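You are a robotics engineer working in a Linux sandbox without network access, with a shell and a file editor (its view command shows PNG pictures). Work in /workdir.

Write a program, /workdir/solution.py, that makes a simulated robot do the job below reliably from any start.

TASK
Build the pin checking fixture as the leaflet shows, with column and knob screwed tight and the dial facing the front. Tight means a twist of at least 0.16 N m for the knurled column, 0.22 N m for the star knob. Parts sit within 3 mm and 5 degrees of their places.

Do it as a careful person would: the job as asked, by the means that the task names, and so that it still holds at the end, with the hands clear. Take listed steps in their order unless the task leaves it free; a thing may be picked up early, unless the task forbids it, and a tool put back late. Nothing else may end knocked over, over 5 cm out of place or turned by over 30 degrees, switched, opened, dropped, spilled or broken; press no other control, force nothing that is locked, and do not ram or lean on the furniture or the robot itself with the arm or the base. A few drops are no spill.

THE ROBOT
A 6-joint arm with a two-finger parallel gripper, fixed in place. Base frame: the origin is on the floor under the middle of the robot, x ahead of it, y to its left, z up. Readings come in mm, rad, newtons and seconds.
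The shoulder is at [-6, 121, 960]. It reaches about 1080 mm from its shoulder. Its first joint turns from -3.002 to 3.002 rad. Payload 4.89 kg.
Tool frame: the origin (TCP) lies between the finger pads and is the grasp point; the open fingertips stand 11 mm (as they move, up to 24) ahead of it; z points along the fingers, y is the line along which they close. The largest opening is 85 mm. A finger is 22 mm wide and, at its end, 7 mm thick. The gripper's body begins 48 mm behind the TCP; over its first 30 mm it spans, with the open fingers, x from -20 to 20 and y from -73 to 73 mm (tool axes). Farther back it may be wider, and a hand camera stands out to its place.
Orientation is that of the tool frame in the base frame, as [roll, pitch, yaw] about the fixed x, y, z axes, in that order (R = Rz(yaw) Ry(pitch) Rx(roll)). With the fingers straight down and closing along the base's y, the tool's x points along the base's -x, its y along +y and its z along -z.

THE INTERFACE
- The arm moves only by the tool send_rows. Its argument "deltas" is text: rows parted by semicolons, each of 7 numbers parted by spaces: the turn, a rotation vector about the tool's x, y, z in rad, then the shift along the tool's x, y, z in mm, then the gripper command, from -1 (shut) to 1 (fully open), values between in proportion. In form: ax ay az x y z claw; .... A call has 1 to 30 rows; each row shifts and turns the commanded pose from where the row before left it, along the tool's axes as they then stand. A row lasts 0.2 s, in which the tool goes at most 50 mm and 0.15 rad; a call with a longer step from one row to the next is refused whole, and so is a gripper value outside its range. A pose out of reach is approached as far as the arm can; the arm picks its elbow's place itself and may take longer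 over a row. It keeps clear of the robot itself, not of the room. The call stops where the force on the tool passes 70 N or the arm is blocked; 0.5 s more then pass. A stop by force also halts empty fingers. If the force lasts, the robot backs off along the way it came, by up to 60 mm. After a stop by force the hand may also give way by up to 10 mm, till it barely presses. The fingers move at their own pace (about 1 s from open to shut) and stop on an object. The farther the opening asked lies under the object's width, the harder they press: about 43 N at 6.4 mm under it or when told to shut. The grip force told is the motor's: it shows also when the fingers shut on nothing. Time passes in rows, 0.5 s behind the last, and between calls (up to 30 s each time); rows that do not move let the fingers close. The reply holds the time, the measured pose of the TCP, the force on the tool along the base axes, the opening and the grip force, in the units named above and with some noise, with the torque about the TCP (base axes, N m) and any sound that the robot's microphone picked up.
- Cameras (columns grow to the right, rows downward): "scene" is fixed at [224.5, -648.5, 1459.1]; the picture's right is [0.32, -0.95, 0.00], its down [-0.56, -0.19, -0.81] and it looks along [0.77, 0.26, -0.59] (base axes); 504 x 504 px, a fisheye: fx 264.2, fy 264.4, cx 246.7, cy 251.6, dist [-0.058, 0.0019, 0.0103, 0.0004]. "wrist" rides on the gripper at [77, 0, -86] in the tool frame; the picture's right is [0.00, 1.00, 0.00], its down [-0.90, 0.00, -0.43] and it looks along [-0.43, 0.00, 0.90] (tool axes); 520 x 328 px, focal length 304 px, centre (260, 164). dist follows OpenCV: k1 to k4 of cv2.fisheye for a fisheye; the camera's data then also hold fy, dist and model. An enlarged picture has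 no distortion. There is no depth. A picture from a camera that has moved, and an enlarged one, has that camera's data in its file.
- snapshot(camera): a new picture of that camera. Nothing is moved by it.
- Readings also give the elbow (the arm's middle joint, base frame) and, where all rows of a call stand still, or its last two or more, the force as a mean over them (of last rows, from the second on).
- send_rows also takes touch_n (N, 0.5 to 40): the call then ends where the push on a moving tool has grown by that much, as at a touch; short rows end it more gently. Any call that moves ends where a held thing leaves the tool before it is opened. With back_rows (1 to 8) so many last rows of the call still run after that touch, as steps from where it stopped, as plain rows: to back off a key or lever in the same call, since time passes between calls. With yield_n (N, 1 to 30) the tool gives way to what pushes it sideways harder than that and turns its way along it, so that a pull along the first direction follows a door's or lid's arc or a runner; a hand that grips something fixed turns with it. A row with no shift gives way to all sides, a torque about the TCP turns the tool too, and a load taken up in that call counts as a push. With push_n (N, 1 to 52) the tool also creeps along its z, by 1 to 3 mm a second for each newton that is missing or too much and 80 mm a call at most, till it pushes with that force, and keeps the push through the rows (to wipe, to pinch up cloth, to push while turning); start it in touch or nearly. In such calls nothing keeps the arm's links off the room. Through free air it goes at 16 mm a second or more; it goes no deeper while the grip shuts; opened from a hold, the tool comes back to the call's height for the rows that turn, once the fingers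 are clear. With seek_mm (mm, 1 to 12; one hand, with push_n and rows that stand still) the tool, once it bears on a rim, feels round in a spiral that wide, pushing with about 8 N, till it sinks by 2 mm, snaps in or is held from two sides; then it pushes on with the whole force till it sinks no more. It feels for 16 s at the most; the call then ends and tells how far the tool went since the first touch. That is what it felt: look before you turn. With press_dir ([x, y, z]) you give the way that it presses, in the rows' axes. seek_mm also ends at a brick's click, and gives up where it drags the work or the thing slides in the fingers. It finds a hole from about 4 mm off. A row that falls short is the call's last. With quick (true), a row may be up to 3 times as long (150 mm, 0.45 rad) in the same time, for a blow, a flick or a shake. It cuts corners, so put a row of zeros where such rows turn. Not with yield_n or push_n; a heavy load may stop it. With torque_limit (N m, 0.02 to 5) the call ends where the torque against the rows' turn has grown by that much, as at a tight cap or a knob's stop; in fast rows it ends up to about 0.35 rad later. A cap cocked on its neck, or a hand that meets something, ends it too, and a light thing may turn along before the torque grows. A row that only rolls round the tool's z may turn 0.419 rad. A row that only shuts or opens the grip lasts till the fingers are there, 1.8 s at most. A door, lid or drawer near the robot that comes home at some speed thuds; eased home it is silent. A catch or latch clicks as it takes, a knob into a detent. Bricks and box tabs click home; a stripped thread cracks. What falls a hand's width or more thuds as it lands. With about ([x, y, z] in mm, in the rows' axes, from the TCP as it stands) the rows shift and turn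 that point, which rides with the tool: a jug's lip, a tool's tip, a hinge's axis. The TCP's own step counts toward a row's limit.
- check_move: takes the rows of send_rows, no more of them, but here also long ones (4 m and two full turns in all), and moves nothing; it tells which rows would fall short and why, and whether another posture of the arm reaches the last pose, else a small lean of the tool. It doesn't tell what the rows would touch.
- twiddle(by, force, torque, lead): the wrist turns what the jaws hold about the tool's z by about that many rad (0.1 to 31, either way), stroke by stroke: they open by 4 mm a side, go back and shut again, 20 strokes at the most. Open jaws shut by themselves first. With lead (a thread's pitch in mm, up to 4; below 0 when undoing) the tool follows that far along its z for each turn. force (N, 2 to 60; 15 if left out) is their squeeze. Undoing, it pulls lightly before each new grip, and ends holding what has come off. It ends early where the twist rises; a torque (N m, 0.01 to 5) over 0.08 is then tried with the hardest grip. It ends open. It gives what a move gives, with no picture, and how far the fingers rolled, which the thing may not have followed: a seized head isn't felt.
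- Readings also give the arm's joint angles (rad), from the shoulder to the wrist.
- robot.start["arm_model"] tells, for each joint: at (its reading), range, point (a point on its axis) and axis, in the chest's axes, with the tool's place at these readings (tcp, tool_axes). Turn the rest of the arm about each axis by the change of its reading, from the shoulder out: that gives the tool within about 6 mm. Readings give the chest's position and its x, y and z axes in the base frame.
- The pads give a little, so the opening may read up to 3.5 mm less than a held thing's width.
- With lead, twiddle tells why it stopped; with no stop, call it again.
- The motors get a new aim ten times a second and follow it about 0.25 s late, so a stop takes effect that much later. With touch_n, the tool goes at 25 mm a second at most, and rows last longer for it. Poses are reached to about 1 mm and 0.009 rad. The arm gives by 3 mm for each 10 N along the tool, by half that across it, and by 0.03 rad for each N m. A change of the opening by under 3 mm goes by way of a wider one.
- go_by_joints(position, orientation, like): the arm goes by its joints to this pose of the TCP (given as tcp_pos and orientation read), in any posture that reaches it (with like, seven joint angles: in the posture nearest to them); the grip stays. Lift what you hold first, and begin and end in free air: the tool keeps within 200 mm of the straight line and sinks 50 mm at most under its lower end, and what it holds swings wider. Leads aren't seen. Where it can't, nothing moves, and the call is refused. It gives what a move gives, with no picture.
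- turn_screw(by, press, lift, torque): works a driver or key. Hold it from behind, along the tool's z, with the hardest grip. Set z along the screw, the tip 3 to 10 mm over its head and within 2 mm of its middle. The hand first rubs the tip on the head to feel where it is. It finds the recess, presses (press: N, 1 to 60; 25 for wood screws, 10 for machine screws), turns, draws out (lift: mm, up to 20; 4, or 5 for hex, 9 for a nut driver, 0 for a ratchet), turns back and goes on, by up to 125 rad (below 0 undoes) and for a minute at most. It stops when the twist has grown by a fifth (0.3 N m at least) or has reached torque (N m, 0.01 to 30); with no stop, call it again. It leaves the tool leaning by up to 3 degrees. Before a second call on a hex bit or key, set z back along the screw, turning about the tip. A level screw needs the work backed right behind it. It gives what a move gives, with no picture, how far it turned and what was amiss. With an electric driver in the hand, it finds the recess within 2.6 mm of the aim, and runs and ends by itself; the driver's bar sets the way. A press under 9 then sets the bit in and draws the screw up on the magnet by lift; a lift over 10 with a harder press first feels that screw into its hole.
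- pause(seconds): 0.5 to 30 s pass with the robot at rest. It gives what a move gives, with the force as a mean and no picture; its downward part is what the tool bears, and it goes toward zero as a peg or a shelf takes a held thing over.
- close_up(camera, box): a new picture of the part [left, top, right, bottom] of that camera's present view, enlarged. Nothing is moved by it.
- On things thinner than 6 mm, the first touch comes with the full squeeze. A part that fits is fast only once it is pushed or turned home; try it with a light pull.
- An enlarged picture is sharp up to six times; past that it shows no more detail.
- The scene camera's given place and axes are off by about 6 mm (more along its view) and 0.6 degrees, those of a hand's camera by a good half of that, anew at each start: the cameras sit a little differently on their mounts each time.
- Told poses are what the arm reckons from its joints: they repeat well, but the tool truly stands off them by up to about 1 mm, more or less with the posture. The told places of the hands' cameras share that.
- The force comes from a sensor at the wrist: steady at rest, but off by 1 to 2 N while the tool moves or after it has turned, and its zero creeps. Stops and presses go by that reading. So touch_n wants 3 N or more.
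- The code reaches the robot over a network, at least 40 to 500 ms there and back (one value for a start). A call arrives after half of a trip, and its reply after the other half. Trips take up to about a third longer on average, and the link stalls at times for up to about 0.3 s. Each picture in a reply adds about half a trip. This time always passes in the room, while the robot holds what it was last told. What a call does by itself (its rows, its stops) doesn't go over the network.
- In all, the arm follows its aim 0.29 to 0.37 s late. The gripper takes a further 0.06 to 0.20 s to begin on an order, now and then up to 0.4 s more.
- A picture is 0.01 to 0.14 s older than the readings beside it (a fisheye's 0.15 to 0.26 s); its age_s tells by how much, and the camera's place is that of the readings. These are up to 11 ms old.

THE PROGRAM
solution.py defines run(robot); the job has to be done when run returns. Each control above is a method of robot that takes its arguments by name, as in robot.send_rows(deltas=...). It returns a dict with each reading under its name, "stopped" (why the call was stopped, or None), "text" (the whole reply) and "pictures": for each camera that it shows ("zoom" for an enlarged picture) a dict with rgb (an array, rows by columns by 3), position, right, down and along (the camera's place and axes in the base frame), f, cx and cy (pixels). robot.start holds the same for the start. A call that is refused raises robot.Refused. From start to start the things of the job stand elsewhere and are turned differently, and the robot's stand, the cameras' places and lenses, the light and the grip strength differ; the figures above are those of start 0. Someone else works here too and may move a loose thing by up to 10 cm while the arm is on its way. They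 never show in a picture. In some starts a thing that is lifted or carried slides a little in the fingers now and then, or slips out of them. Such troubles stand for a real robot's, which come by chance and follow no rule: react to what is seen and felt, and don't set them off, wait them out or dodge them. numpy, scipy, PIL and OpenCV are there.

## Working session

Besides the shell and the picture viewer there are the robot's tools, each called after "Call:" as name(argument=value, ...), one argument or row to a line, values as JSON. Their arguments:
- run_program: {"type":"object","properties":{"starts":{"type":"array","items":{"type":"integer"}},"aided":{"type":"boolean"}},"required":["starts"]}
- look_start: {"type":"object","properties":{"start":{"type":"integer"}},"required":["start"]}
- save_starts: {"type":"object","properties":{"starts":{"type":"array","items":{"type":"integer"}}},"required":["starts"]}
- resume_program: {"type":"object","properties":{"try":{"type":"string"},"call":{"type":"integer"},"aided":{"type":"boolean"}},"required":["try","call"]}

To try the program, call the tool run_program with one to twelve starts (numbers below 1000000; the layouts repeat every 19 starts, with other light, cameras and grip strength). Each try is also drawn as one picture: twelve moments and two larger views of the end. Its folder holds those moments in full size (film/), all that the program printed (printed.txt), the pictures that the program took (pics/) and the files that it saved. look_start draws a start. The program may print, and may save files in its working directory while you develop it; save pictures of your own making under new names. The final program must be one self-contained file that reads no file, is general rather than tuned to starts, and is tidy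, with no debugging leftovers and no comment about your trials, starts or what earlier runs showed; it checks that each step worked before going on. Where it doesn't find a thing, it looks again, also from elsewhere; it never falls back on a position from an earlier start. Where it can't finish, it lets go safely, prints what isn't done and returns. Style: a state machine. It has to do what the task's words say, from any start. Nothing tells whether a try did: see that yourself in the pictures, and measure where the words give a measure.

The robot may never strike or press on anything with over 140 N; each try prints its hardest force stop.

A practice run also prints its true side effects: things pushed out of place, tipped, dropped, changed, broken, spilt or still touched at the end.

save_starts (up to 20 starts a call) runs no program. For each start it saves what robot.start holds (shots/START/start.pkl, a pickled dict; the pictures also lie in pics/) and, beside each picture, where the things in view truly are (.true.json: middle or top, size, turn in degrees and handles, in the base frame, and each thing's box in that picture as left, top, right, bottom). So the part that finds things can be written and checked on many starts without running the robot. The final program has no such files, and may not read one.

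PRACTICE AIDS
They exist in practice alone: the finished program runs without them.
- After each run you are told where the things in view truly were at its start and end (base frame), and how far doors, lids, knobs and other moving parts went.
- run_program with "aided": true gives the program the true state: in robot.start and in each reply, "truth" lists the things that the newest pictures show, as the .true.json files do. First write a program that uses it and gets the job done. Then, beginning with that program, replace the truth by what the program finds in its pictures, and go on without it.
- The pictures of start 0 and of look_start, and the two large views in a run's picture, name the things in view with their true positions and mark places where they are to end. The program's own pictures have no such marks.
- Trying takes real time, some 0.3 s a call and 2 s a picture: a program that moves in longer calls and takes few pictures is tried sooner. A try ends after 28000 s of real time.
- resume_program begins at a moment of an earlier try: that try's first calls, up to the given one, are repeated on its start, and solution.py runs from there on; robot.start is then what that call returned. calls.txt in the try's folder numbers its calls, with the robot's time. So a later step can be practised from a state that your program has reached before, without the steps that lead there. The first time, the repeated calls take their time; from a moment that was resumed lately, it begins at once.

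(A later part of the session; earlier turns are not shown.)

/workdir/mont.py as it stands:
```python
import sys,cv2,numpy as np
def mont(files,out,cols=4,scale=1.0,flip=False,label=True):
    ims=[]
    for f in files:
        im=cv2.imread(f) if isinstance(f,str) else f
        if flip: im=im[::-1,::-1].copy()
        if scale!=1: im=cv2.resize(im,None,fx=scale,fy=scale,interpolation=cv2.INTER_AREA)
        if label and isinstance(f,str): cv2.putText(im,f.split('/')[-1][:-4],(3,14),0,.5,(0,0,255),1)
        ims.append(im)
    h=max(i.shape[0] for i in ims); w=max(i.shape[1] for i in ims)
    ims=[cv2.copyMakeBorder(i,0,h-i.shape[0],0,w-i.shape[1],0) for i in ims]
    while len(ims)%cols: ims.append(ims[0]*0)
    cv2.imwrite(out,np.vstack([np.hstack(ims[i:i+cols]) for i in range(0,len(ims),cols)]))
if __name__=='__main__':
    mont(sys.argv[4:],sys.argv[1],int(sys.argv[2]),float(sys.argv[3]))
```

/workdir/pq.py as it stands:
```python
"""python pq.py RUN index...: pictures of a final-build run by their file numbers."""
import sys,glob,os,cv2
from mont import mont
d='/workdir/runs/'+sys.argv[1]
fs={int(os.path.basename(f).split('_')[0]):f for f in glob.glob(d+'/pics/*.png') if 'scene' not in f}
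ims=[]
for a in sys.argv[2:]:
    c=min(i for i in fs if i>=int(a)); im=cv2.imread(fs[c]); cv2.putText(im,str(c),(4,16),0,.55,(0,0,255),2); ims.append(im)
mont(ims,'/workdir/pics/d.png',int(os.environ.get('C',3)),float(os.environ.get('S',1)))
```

View /workdir/pics/e.png

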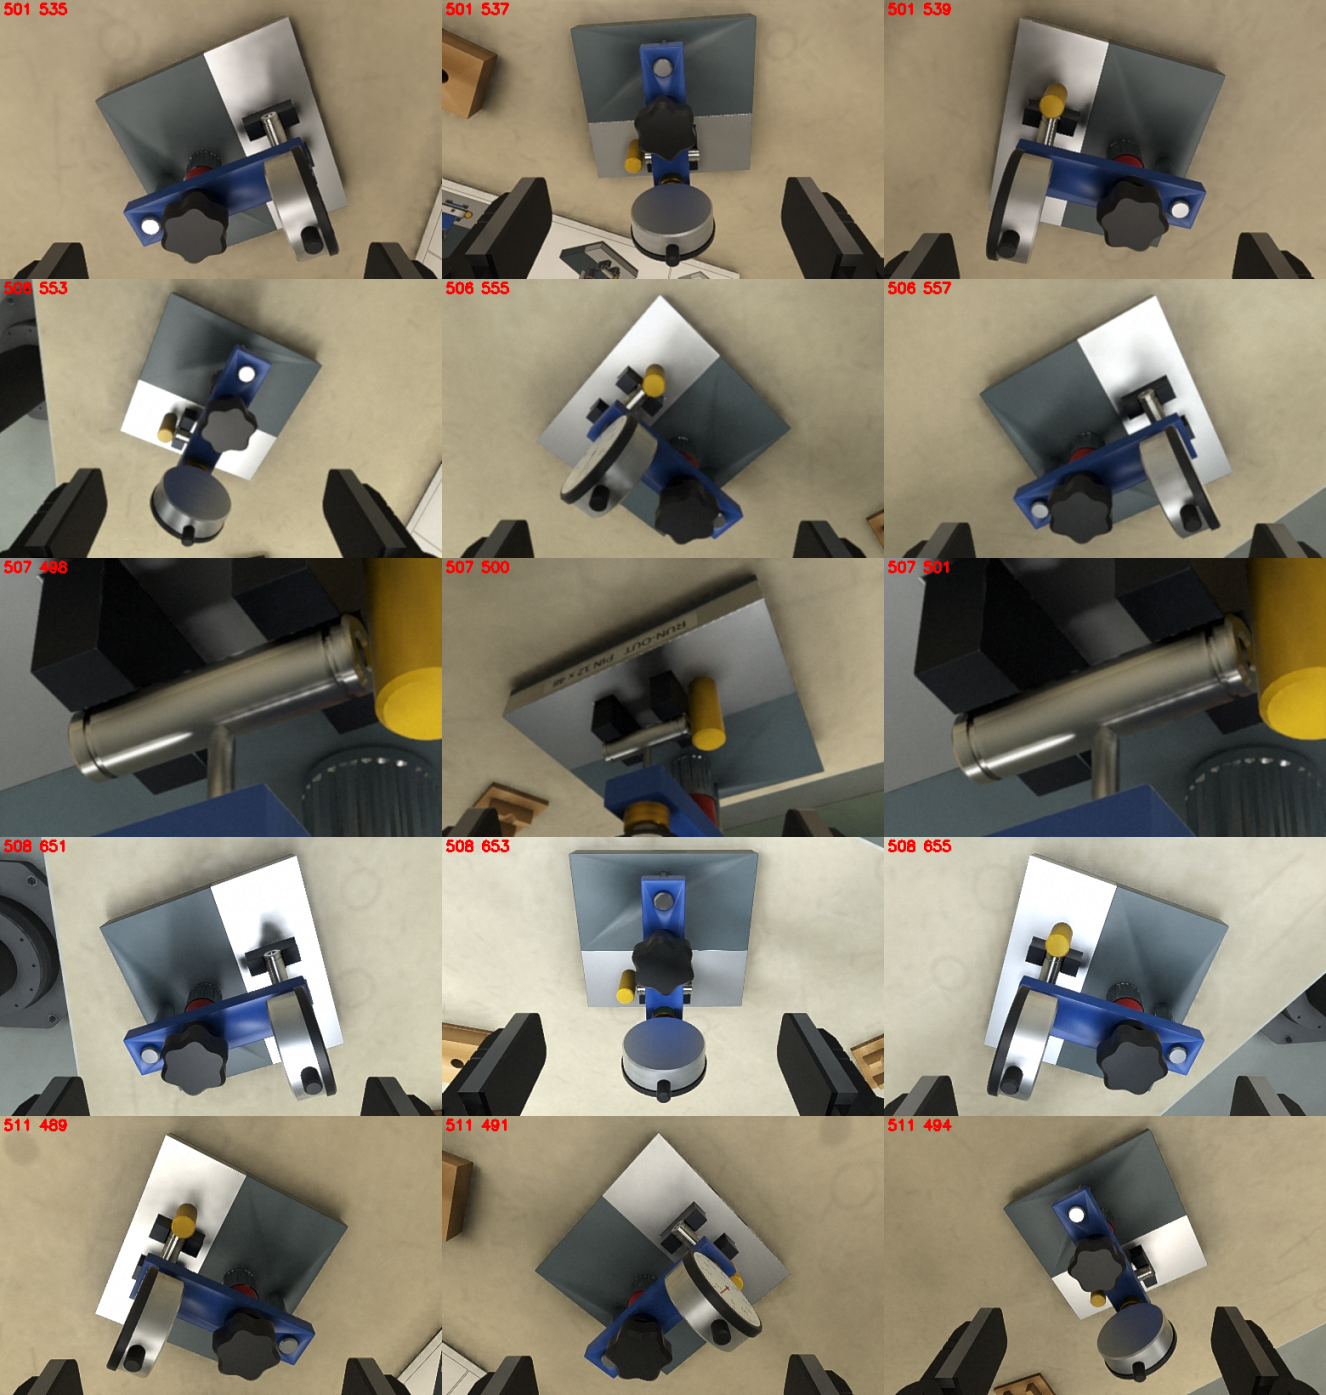

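View /workdir/pics/d.png

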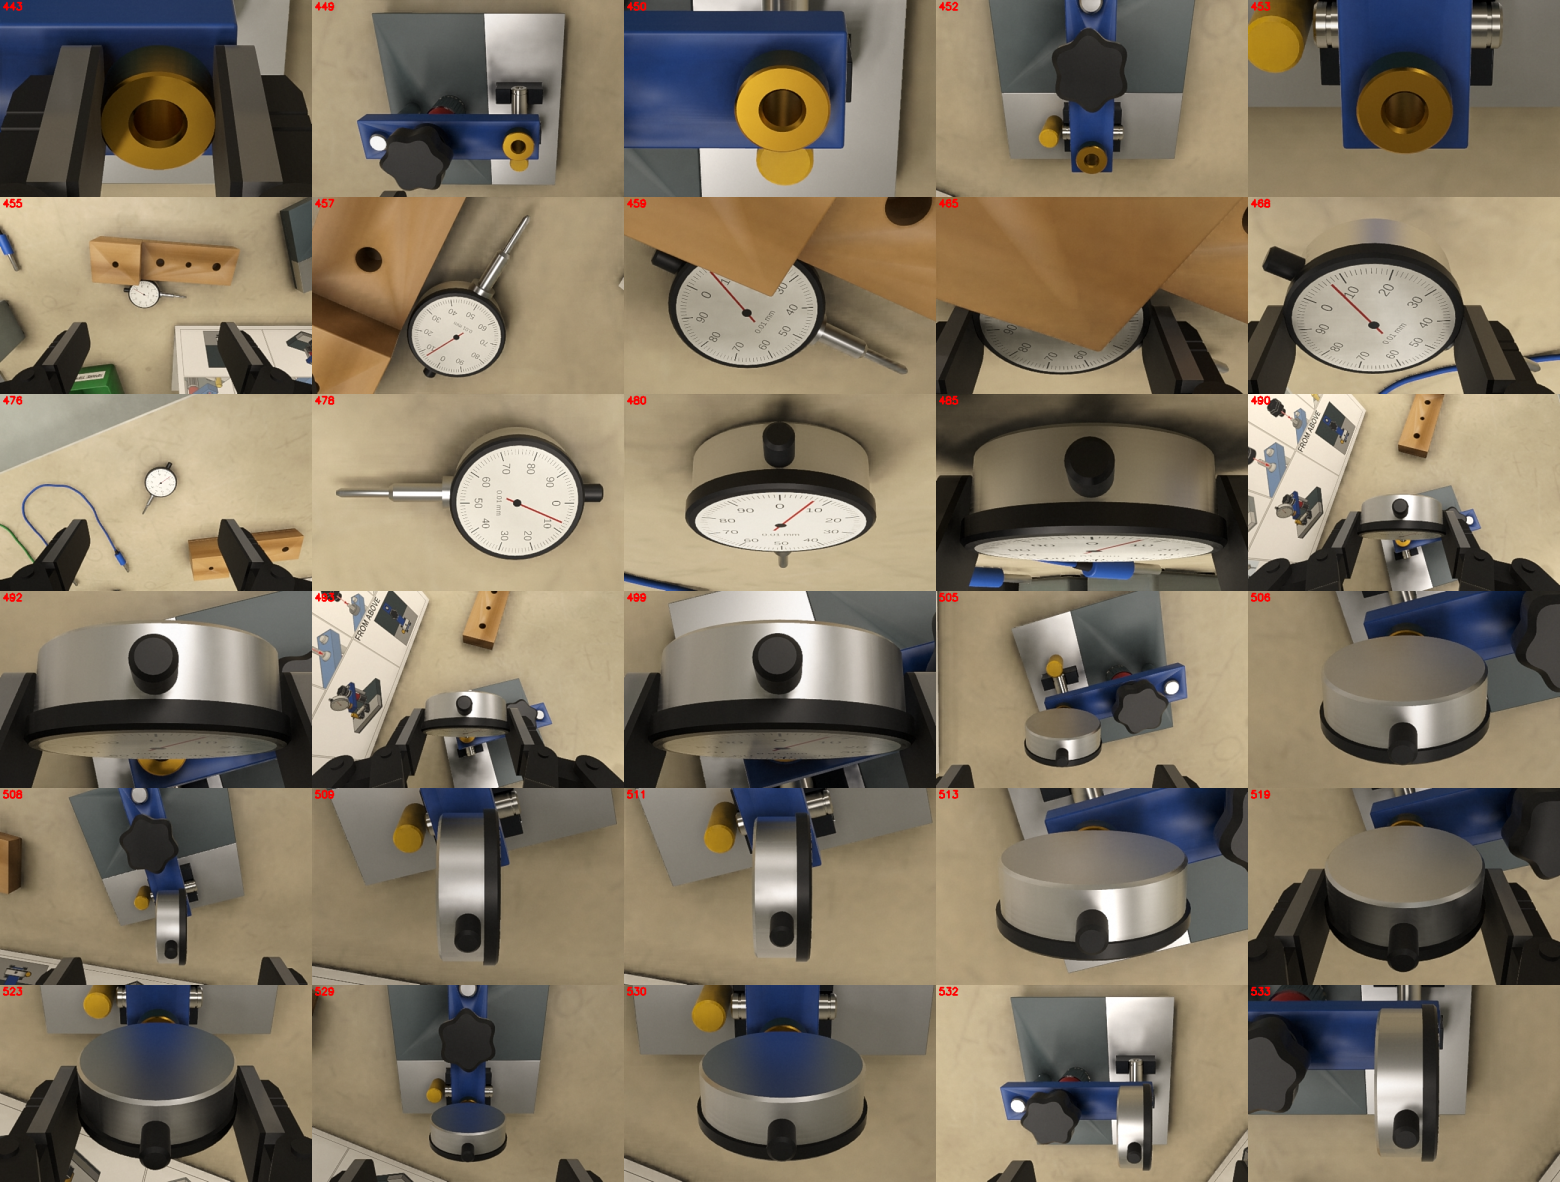

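Call:
run_program(
  starts=[512,513,514,515,516,517,518],
  aided=false,
)

```text
start 512: the program ran to its end; ended at 1173 s after 471 calls; force stops 0; side effects: none; picture: runs/052_start512/film.png
truly, at the start (base frame, mm): fixture base middle [464.0, 191.0, 759.0], turned -106.0 degrees; vee block middle [616.0, 240.0, 753.0], turned -96.0 degrees; vee block middle [641.0, 550.0, 753.0], turned 16.0 degrees; reference pin middle [372.0, 575.0, 763.0], turned -13.0 degrees; end stop middle [677.0, 304.0, 764.0], turned -50.0 degrees; guide rod middle [642.0, 78.0, 788.0], turned -91.0 degrees; gauge arm middle [467.0, 2.0, 747.0], turned 69.0 degrees; thick washer middle [686.0, 419.0, 744.0], turned 48.0 degrees; brass bush middle [453.0, 72.0, 751.0], turned -70.0 degrees; dial gauge middle [647.0, 158.0, 750.0], turned 75.0 degrees; knurled column middle [601.0, 420.0, 783.0], turned -21.0 degrees; star knob middle [479.0, 440.0, 752.0], turned -87.0 degrees; parts block middle [640.0, -2.0, 767.0], turned -91.0 degrees; leaflet middle [867.0, 370.0, 873.0], turned -100.0 degrees
truly, at the end (base frame, mm): fixture base middle [464.0, 191.0, 759.0], turned -106.0 degrees; vee block middle [422.0, 186.0, 771.0], turned -107.0 degrees; vee block middle [432.0, 218.0, 771.0], turned -107.0 degrees; reference pin middle [427.0, 201.0, 785.0], turned -17.0 degrees; end stop middle [437.0, 233.0, 776.0], turned -155.0 degrees; guide rod middle [514.0, 176.0, 790.0], turned -32.0 degrees; height sleeve middle [483.0, 185.0, 804.0], turned -166.0 degrees; gauge arm middle [470.0, 189.0, 821.0], turned -107.0 degrees; thick washer middle [483.0, 185.0, 833.0], turned 31.0 degrees; brass bush middle [428.0, 202.0, 826.0], turned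 -42.0 degrees; dial gauge middle [428.0, 202.0, 848.0], turned -107.0 degrees; knurled column middle [483.0, 185.0, 808.0], turned -126.0 degrees; star knob middle [483.0, 185.0, 850.0], turned 109.0 degrees; parts block middle [640.0, -2.0, 767.0], turned -91.0 degrees
knurled column: twisted with 0.35 N m
star knob: twisted with 0.28 N m
The fixture is built.

start 513: the program ran to its end; ended at 1089 s after 450 calls; force stops 0; side effects: none; picture: runs/052_start513/film.png
truly, at the start (base frame, mm): fixture base middle [707.0, 178.0, 759.0], turned -88.0 degrees; vee block middle [586.0, 514.0, 753.0], turned 164.0 degrees; vee block middle [643.0, 294.0, 753.0], turned -108.0 degrees; reference pin middle [522.0, 421.0, 763.0], turned 13.0 degrees; end stop middle [673.0, 61.0, 764.0], turned -103.0 degrees; guide rod middle [716.0, 40.0, 788.0], turned -81.0 degrees; height sleeve middle [612.0, 345.0, 750.0], turned -26.0 degrees; gauge arm middle [506.0, -152.0, 747.0], turned 65.0 degrees; brass bush middle [808.0, -108.0, 751.0], turned 8.0 degrees; dial gauge middle [626.0, -115.0, 750.0], turned 160.0 degrees; knurled column middle [765.0, 332.0, 783.0], turned 46.0 degrees; star knob middle [661.0, 556.0, 752.0], turned 60.0 degrees; pin cradle middle [522.0, 421.0, 750.0], turned -77.0 degrees
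truly, at the end (base frame, mm): fixture base middle [707.0, 178.0, 759.0], turned -88.0 degrees; vee block middle [668.0, 194.0, 771.0], turned 92.0 degrees; vee block middle [669.0, 160.0, 771.0], turned -88.0 degrees; reference pin middle [669.0, 177.0, 785.0], turned 2.0 degrees; end stop middle [668.0, 209.0, 776.0], turned 172.0 degrees; guide rod middle [759.0, 181.0, 790.0], turned -133.0 degrees; gauge arm middle [713.0, 179.0, 821.0], turned -88.0 degrees; thick washer middle [727.0, 179.0, 833.0], turned 137.0 degrees; brass bush middle [669.0, 178.0, 826.0], turned -65.0 degrees; dial gauge middle [669.0, 178.0, 848.0], turned -88.0 degrees; knurled column middle [727.0, 179.0, 808.0], turned -45.0 degrees; star knob middle [727.0, 179.0, 850.0], turned -54.0 degrees; parts block middle [728.0, -39.0, 767.0], turned -81.0 degrees; pin cradle middle [523.0, 422.0, 750.0], turned -77.0 degrees; leaflet middle [965.0, 315.0, 873.0], turned -100.0 degrees
knurled column: twisted with 0.38 N m
star knob: twisted with 0.31 N m
The fixture is built.

start 514: the program ran to its end; ended at 1330 s after 617 calls; force stops 0; side effects: none; picture: runs/052_start514/film.png
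truly, at the start (base frame, mm): fixture base middle [725.0, 133.0, 759.0], turned -164.0 degrees; vee block middle [469.0, 206.0, 753.0], turned -7.0 degrees; vee block middle [632.0, 531.0, 753.0], turned 95.0 degrees; end stop middle [530.0, 215.0, 764.0], turned -61.0 degrees; guide rod middle [722.0, -21.0, 788.0], turned -67.0 degrees; gauge arm middle [589.0, -165.0, 747.0], turned -115.0 degrees; brass bush middle [518.0, 34.0, 751.0], turned -5.0 degrees; dial gauge middle [581.0, 8.0, 750.0], turned -8.0 degrees; knurled column middle [688.0, 300.0, 783.0], turned 56.0 degrees; blue plug middle [675.0, -327.0, 747.0], turned -90.0 degrees; blue lead middle [536.0, -395.0, 743.0]; parts block middle [754.0, -94.0, 767.0], turned -67.0 degrees; blue plug middle [675.0, -463.0, 747.0], turned -90.0 degrees; diameter gauge head middle [805.0, -415.0, 788.0], turned -90.0 degrees; green plug middle [675.0, -518.0, 747.0], turned -90.0 degrees; length gauge head middle [805.0, -515.0, 788.0], turned -90.0 degrees
truly, at the end (base frame, mm): fixture base middle [725.0, 133.0, 759.0], turned -164.0 degrees; vee block middle [698.0, 165.0, 771.0], turned -165.0 degrees; vee block middle [731.0, 174.0, 771.0], turned -165.0 degrees; reference pin middle [714.0, 170.0, 785.0], turned -75.0 degrees; end stop middle [746.0, 179.0, 776.0], turned 166.0 degrees; guide rod middle [739.0, 83.0, 790.0], turned 165.0 degrees; height sleeve middle [730.0, 114.0, 804.0], turned 28.0 degrees; gauge arm middle [727.0, 127.0, 821.0], turned -165.0 degrees; thick washer middle [731.0, 114.0, 833.0], turned 107.0 degrees; brass bush middle [715.0, 170.0, 826.0], turned 7.0 degrees; dial gauge middle [715.0, 170.0, 848.0], turned -164.0 degrees; knurled column middle [730.0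, 114.0, 808.0], turned -108.0 degrees; star knob middle [730.0, 114.0, 850.0], turned -132.0 degrees; leaflet middle [975.0, 103.0, 873.0], turned -97.0 degrees; parts block middle [754.0, -94.0, 767.0], turned -67.0 degrees
right vee block, seat: it does not go in
knurled column: twisted with 0.30 N m
height sleeve, grip: the fingers shut to 0 mm, not to 24 mm
star knob: twisted with 0.29 N m
The fixture is built.

start 515: the program ran to its end; ended at 1028 s after 473 calls; force stops 0; side effects: none; picture: runs/052_start515/film.png
truly, at the start (base frame, mm): fixture base middle [831.0, 247.0, 759.0], turned -5.0 degrees; vee block middle [688.0, 331.0, 753.0], turned -173.0 degrees; vee block middle [832.0, 421.0, 753.0], turned 158.0 degrees; end stop middle [609.0, 235.0, 764.0], turned -89.0 degrees; guide rod middle [815.0, 93.0, 788.0], turned -67.0 degrees; height sleeve middle [752.0, 415.0, 750.0], turned 24.0 degrees; gauge arm middle [712.0, 180.0, 747.0], turned 9.0 degrees; thick washer middle [899.0, 529.0, 744.0], turned -124.0 degrees; brass bush middle [690.0, 28.0, 751.0], turned 62.0 degrees; dial gauge middle [587.0, -22.0, 750.0], turned -13.0 degrees; knurled column middle [699.0, 461.0, 783.0], turned -49.0 degrees; star knob middle [739.0, 556.0, 752.0], turned -82.0 degrees; parts block middle [847.0, 19.0, 767.0], turned -67.0 degrees
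truly, at the end (base frame, mm): fixture base middle [831.0, 247.0, 759.0], turned -5.0 degrees; vee block middle [812.0, 211.0, 771.0], turned 176.0 degrees; vee block middle [845.0, 208.0, 771.0], turned -4.0 degrees; reference pin middle [829.0, 209.0, 785.0], turned -94.0 degrees; end stop middle [796.0, 212.0, 776.0], turned -134.0 degrees; guide rod middle [835.0, 299.0, 790.0], turned -36.0 degrees; height sleeve middle [833.0, 267.0, 804.0], turned 34.0 degrees; gauge arm middle [832.0, 254.0, 821.0], turned -4.0 degrees; thick washer middle [833.0, 267.0, 833.0], turned -83.0 degrees; brass bush middle [829.0, 209.0, 826.0], turned -16.0 degrees; dial gauge middle [829.0, 210.0, 848.0], turned -4.0 degrees; knurled column middle [833.0, 267.0, 808.0], turned -52.0 degrees; star knob middle [833.0, 267.0, 850.0], turned -147.0 degrees; leaflet middle [1086.0, 263.0, 873.0], turned -90.0 degrees; parts block middle [847.0, 19.0, 767.0], turned -67.0 degrees
knurled column: twisted with 0.40 N m
star knob: twisted with 0.29 N m
The fixture is built.

start 516: the program ran to its end; ended at 1065 s after 478 calls; force stops 0; side effects: none; picture: runs/052_start516/film.png
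truly, at the start (base frame, mm): fixture base middle [566.0, 22.0, 759.0], turned 30.0 degrees; vee block middle [702.0, 440.0, 753.0], turned 53.0 degrees; vee block middle [531.0, 463.0, 753.0], turned 93.0 degrees; reference pin middle [516.0, 554.0, 763.0], turned -27.0 degrees; end stop middle [754.0, 280.0, 764.0], turned 42.0 degrees; guide rod middle [723.0, 88.0, 788.0], turned -91.0 degrees; height sleeve middle [651.0, 389.0, 750.0], turned -34.0 degrees; gauge arm middle [884.0, -51.0, 747.0], turned -171.0 degrees; brass bush middle [449.0, 157.0, 751.0], turned 153.0 degrees; dial gauge middle [629.0, 280.0, 750.0], turned 33.0 degrees; knurled column middle [663.0, 494.0, 783.0], turned 32.0 degrees; star knob middle [660.0, 576.0, 752.0], turned -54.0 degrees; parts block middle [721.0, 8.0, 767.0], turned -91.0 degrees; blue lead middle [536.0, -295.0, 743.0]; blue plug middle [675.0, -227.0, 747.0], turned -90.0 degrees
truly, at the end (base frame, mm): fixture base middle [566.0, 22.0, 759.0], turned 30.0 degrees; vee block middle [571.0, -19.0, 771.0], turned 30.0 degrees; vee block middle [600.0, -2.0, 771.0], turned 30.0 degrees; reference pin middle [585.0, -11.0, 785.0], turned -60.0 degrees; end stop middle [557.0, -27.0, 776.0], turned 29.0 degrees; guide rod middle [540.0, 67.0, 790.0], turned 30.0 degrees; gauge arm middle [563.0, 28.0, 821.0], turned 30.0 degrees; thick washer middle [556.0, 39.0, 833.0], turned 74.0 degrees; brass bush middle [585.0, -11.0, 826.0], turned -176.0 degrees; dial gauge middle [585.0, -11.0, 848.0], turned 31.0 degrees; star knob middle [556.0, 39.0, 850.0], turned -54.0 degrees; parts block middle [721.0, 8.0, 767.0], turned -91.0 degrees; blue plug middle [675.0, -227.0, 747.0], turned -90.0 degrees; blue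 lead middle [536.0, -295.0, 743.0]
knurled column: twisted with 0.34 N m
star knob: twisted with 0.30 N m
The fixture is built.

start 517: the program ran to its end; ended at 1055 s after 453 calls; force stops 0; side effects: none; picture: runs/052_start517/film.png
truly, at the start (base frame, mm): fixture base middle [481.0, 290.0, 759.0], turned 56.0 degrees; vee block middle [525.0, 526.0, 753.0], turned -36.0 degrees; vee block middle [480.0, 468.0, 753.0], turned -71.0 degrees; reference pin middle [502.0, 603.0, 763.0], turned -19.0 degrees; end stop middle [493.0, -94.0, 764.0], turned -127.0 degrees; guide rod middle [550.0, 28.0, 788.0], turned -87.0 degrees; height sleeve middle [663.0, 240.0, 750.0], turned -117.0 degrees; gauge arm middle [647.0, 149.0, 747.0], turned 146.0 degrees; thick washer middle [700.0, 520.0, 744.0], turned -125.0 degrees; brass bush middle [748.0, 164.0, 751.0], turned -105.0 degrees; dial gauge middle [713.0, -11.0, 750.0], turned 1.0 degrees; knurled column middle [553.0, 474.0, 783.0], turned 99.0 degrees; star knob middle [726.0, 440.0, 752.0], turned 52.0 degrees
truly, at the end (base frame, mm): fixture base middle [480.0, 290.0, 759.0], turned 57.0 degrees; vee block middle [522.0, 284.0, 771.0], turned -123.0 degrees; vee block middle [503.0, 255.0, 771.0], turned -123.0 degrees; reference pin middle [513.0, 270.0, 785.0], turned -33.0 degrees; end stop middle [494.0, 242.0, 776.0], turned -73.0 degrees; guide rod middle [437.0, 319.0, 790.0], turned 72.0 degrees; height sleeve middle [464.0, 301.0, 804.0], turned -77.0 degrees; gauge arm middle [475.0, 294.0, 821.0], turned 56.0 degrees; thick washer middle [464.0, 301.0, 833.0], turned 171.0 degrees; brass bush middle [512.0, 269.0, 826.0], turned 12.0 degrees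; dial gauge middle [512.0, 269.0, 848.0], turned 57.0 degrees; knurled column middle [464.0, 301.0, 808.0], turned 159.0 degrees; star knob middle [464.0, 301.0, 850.0], turned 30.0 degrees; parts block middle [554.0, -52.0, 767.0], turned -87.0 degrees; pin cradle middle [502.0, 603.0, 750.0], turned -110.0 degrees
knurled column: twisted with 0.38 N m
star knob: twisted with 0.28 N m
The fixture is built.

start 518: the program ran to its end; ended at 1094 s after 442 calls; force stops 0; side effects: none; picture: runs/052_start518/film.png
truly, at the start (base frame, mm): fixture base middle [751.0, 122.0, 759.0], turned -105.0 degrees; vee block middle [953.0, 310.0, 753.0], turned 139.0 degrees; vee block middle [577.0, 343.0, 753.0], turned -173.0 degrees; reference pin middle [596.0, 453.0, 763.0], turned 1.0 degrees; height sleeve middle [600.0, 239.0, 750.0], turned -168.0 degrees; gauge arm middle [573.0, -180.0, 747.0], turned 157.0 degrees; thick washer middle [624.0, 22.0, 744.0], turned 139.0 degrees; dial gauge middle [528.0, -37.0, 750.0], turned -136.0 degrees; knurled column middle [679.0, 356.0, 783.0], turned 111.0 degrees; star knob middle [715.0, 424.0, 752.0], turned -165.0 degrees; pin cradle middle [596.0, 453.0, 750.0], turned -89.0 degrees
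truly, at the end (base frame, mm): fixture base middle [751.0, 122.0, 759.0], turned -105.0 degrees; vee block middle [719.0, 148.0, 771.0], turned 75.0 degrees; vee block middle [710.0, 115.0, 771.0], turned 75.0 degrees; reference pin middle [714.0, 131.0, 785.0], turned 165.0 degrees; end stop middle [722.0, 163.0, 776.0], turned 16.0 degrees; guide rod middle [801.0, 109.0, 790.0], turned -163.0 degrees; height sleeve middle [770.0, 117.0, 804.0], turned -151.0 degrees; gauge arm middle [757.0, 120.0, 821.0], turned -105.0 degrees; thick washer middle [770.0, 117.0, 833.0], turned 81.0 degrees; brass bush middle [714.0, 132.0, 826.0], turned -119.0 degrees; dial gauge middle [714.0, 132.0, 848.0], turned -105.0 degrees; knurled column middle [770.0, 117.0, 808.0], turned 7.0 degrees; star knob middle [770.0, 117.0, 850.0], turned 48.0 degrees; leaflet middle [994.0, 13.0, 873.0], turned -94.0 degrees; parts block middle [780.0, -174.0, 767.0], turned -88.0 degrees
knurled column: twisted with 0.34 N m
star knob: twisted with 0.29 N m
The fixture is built.
```

```bash
cd /workdir && cmp solution.py final_051.py && cmp solution.py runs/052_start518/solution.py && echo "delivered file = tested file"; grep -n -i -E "open\(|pickle|truth|trace\(|imwrite|aided|\btry [0-9]|start [0-9]|debug|TODO" solution.py; grep -n -E "^(import|from) " solution.py; sed -n 1,16p solution.py; python - <<'EOF'
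import glob,os,cv2
from mont import mont
def files(r): return sorted((f for f in glob.glob('runs/%s/pics/*.png'%r) if 'scene' not in f),key=lambda f:int(os.path.basename(f).split('_')[0]))
ims=[]
def add(r,fs):
    for f in fs:
        im=cv2.imread(f); cv2.putText(im,'%s %s'%(r[-3:],os.path.basename(f)[:3]),(4,20),0,.8,(0,0,255),2); ims.append(im)
for r in ('052_start513','052_start516'): add(r,files(r)[-3:])
add('052_start514',files('052_start514')[31:49])
mont(ims,'pics/e.png',6,0.5)
EOF
ls runs/051_start509/pics | grep png | tail -75 | head -45 | tr '\n' ' '; S=0.5 C=6 python pq.py 051_start509 $(ls runs/051_start509/pics | grep png | tail -57 | head -24 | cut -d_ -f1)
```

```text
delivered file = tested file
1:import collections
2:import functools
3:import itertools
4:import math
5:from dataclasses import dataclass, field
7:import cv2
8:import numpy as np
9:from scipy.ndimage import uniform_filter
10:from scipy.optimize import least_squares
11:from scipy.spatial import ConvexHull
12:from scipy.spatial.transform import Rotation
import collections
import functools
import itertools
import math
from dataclasses import dataclass, field

import cv2
import numpy as np
from scipy.ndimage import uniform_filter
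from scipy.optimize import least_squares
from scipy.spatial import ConvexHull
from scipy.spatial.transform import Rotation

BENCH = 740.0
UP = np.array([0.0, 0.0, 1.0])
DEGREE = math.pi / 180
374_zoom.png 376_zoom.png 381_zoom.png 384_wrist.png 386_zoom.png 387_wrist.png 393_zoom.png 399_zoom.png 400_zoom.png 402_zoom.png 403_zoom.png 405_wrist.png 407_zoom.png 409_zoom.png 414_zoom.png 418_wrist.png 420_zoom.png 421_wrist.png 426_zoom.png 432_zoom.png 433_zoom.png 435_zoom.png 436_zoom.png 438_wrist.png 440_zoom.png 442_zoom.png 448_zoom.png 452_zoom.png 460_wrist.png 462_zoom.png 464_zoom.png 470_zoom.png 473_wrist.png 475_zoom.png 476_wrist.png 506_zoom.png 507_zoom.png 509_zoom.png 510_zoom.png 512_zoom.png 514_zoom.png 519_zoom.png 522_wrist.png 524_zoom.png 525_wrist.png 
```

View /workdir/pics/e.png

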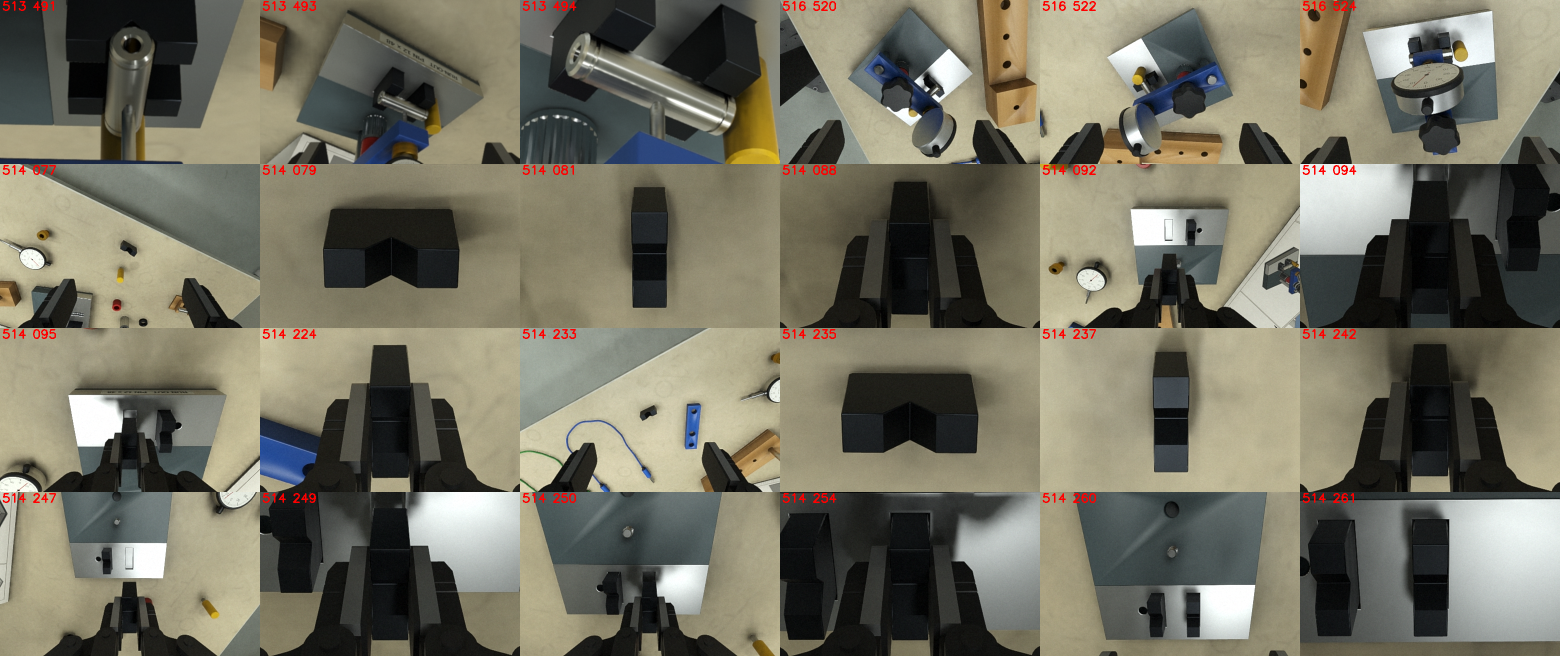

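View /workdir/pics/d.png

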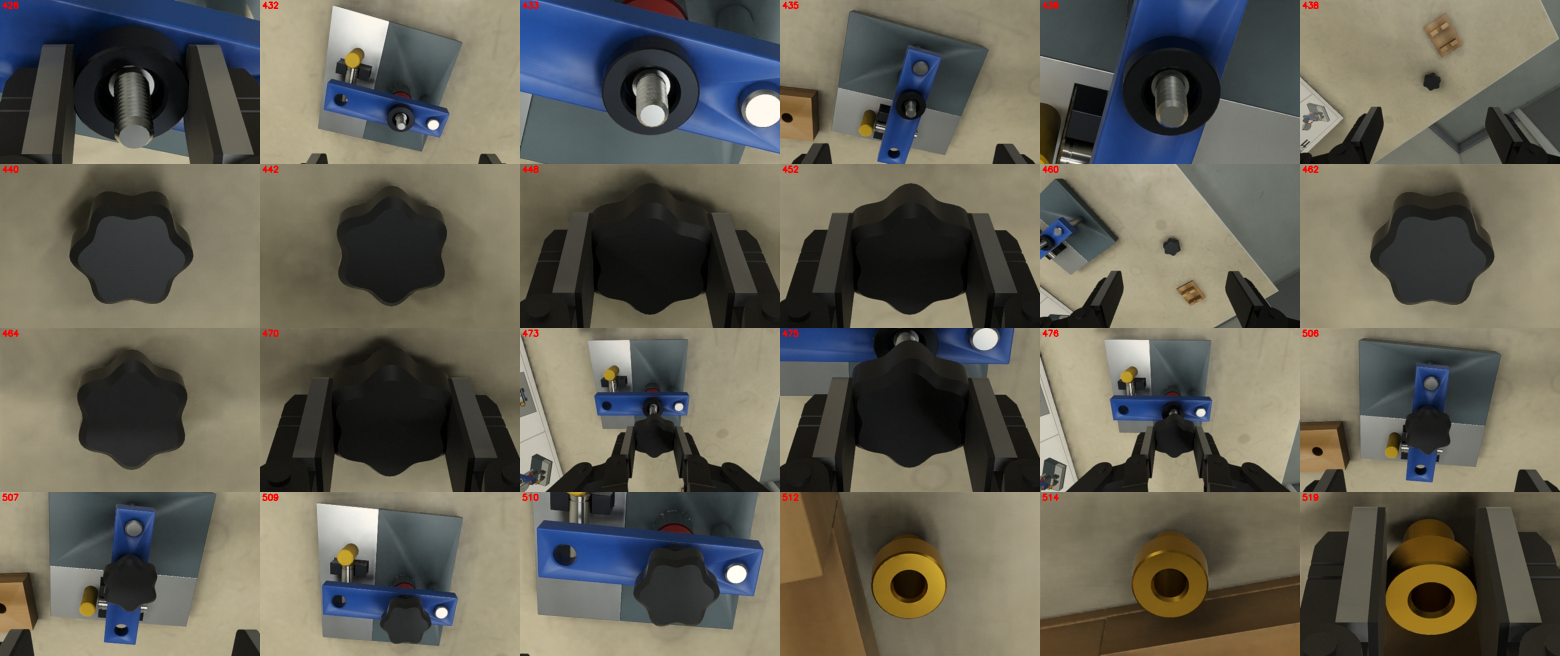

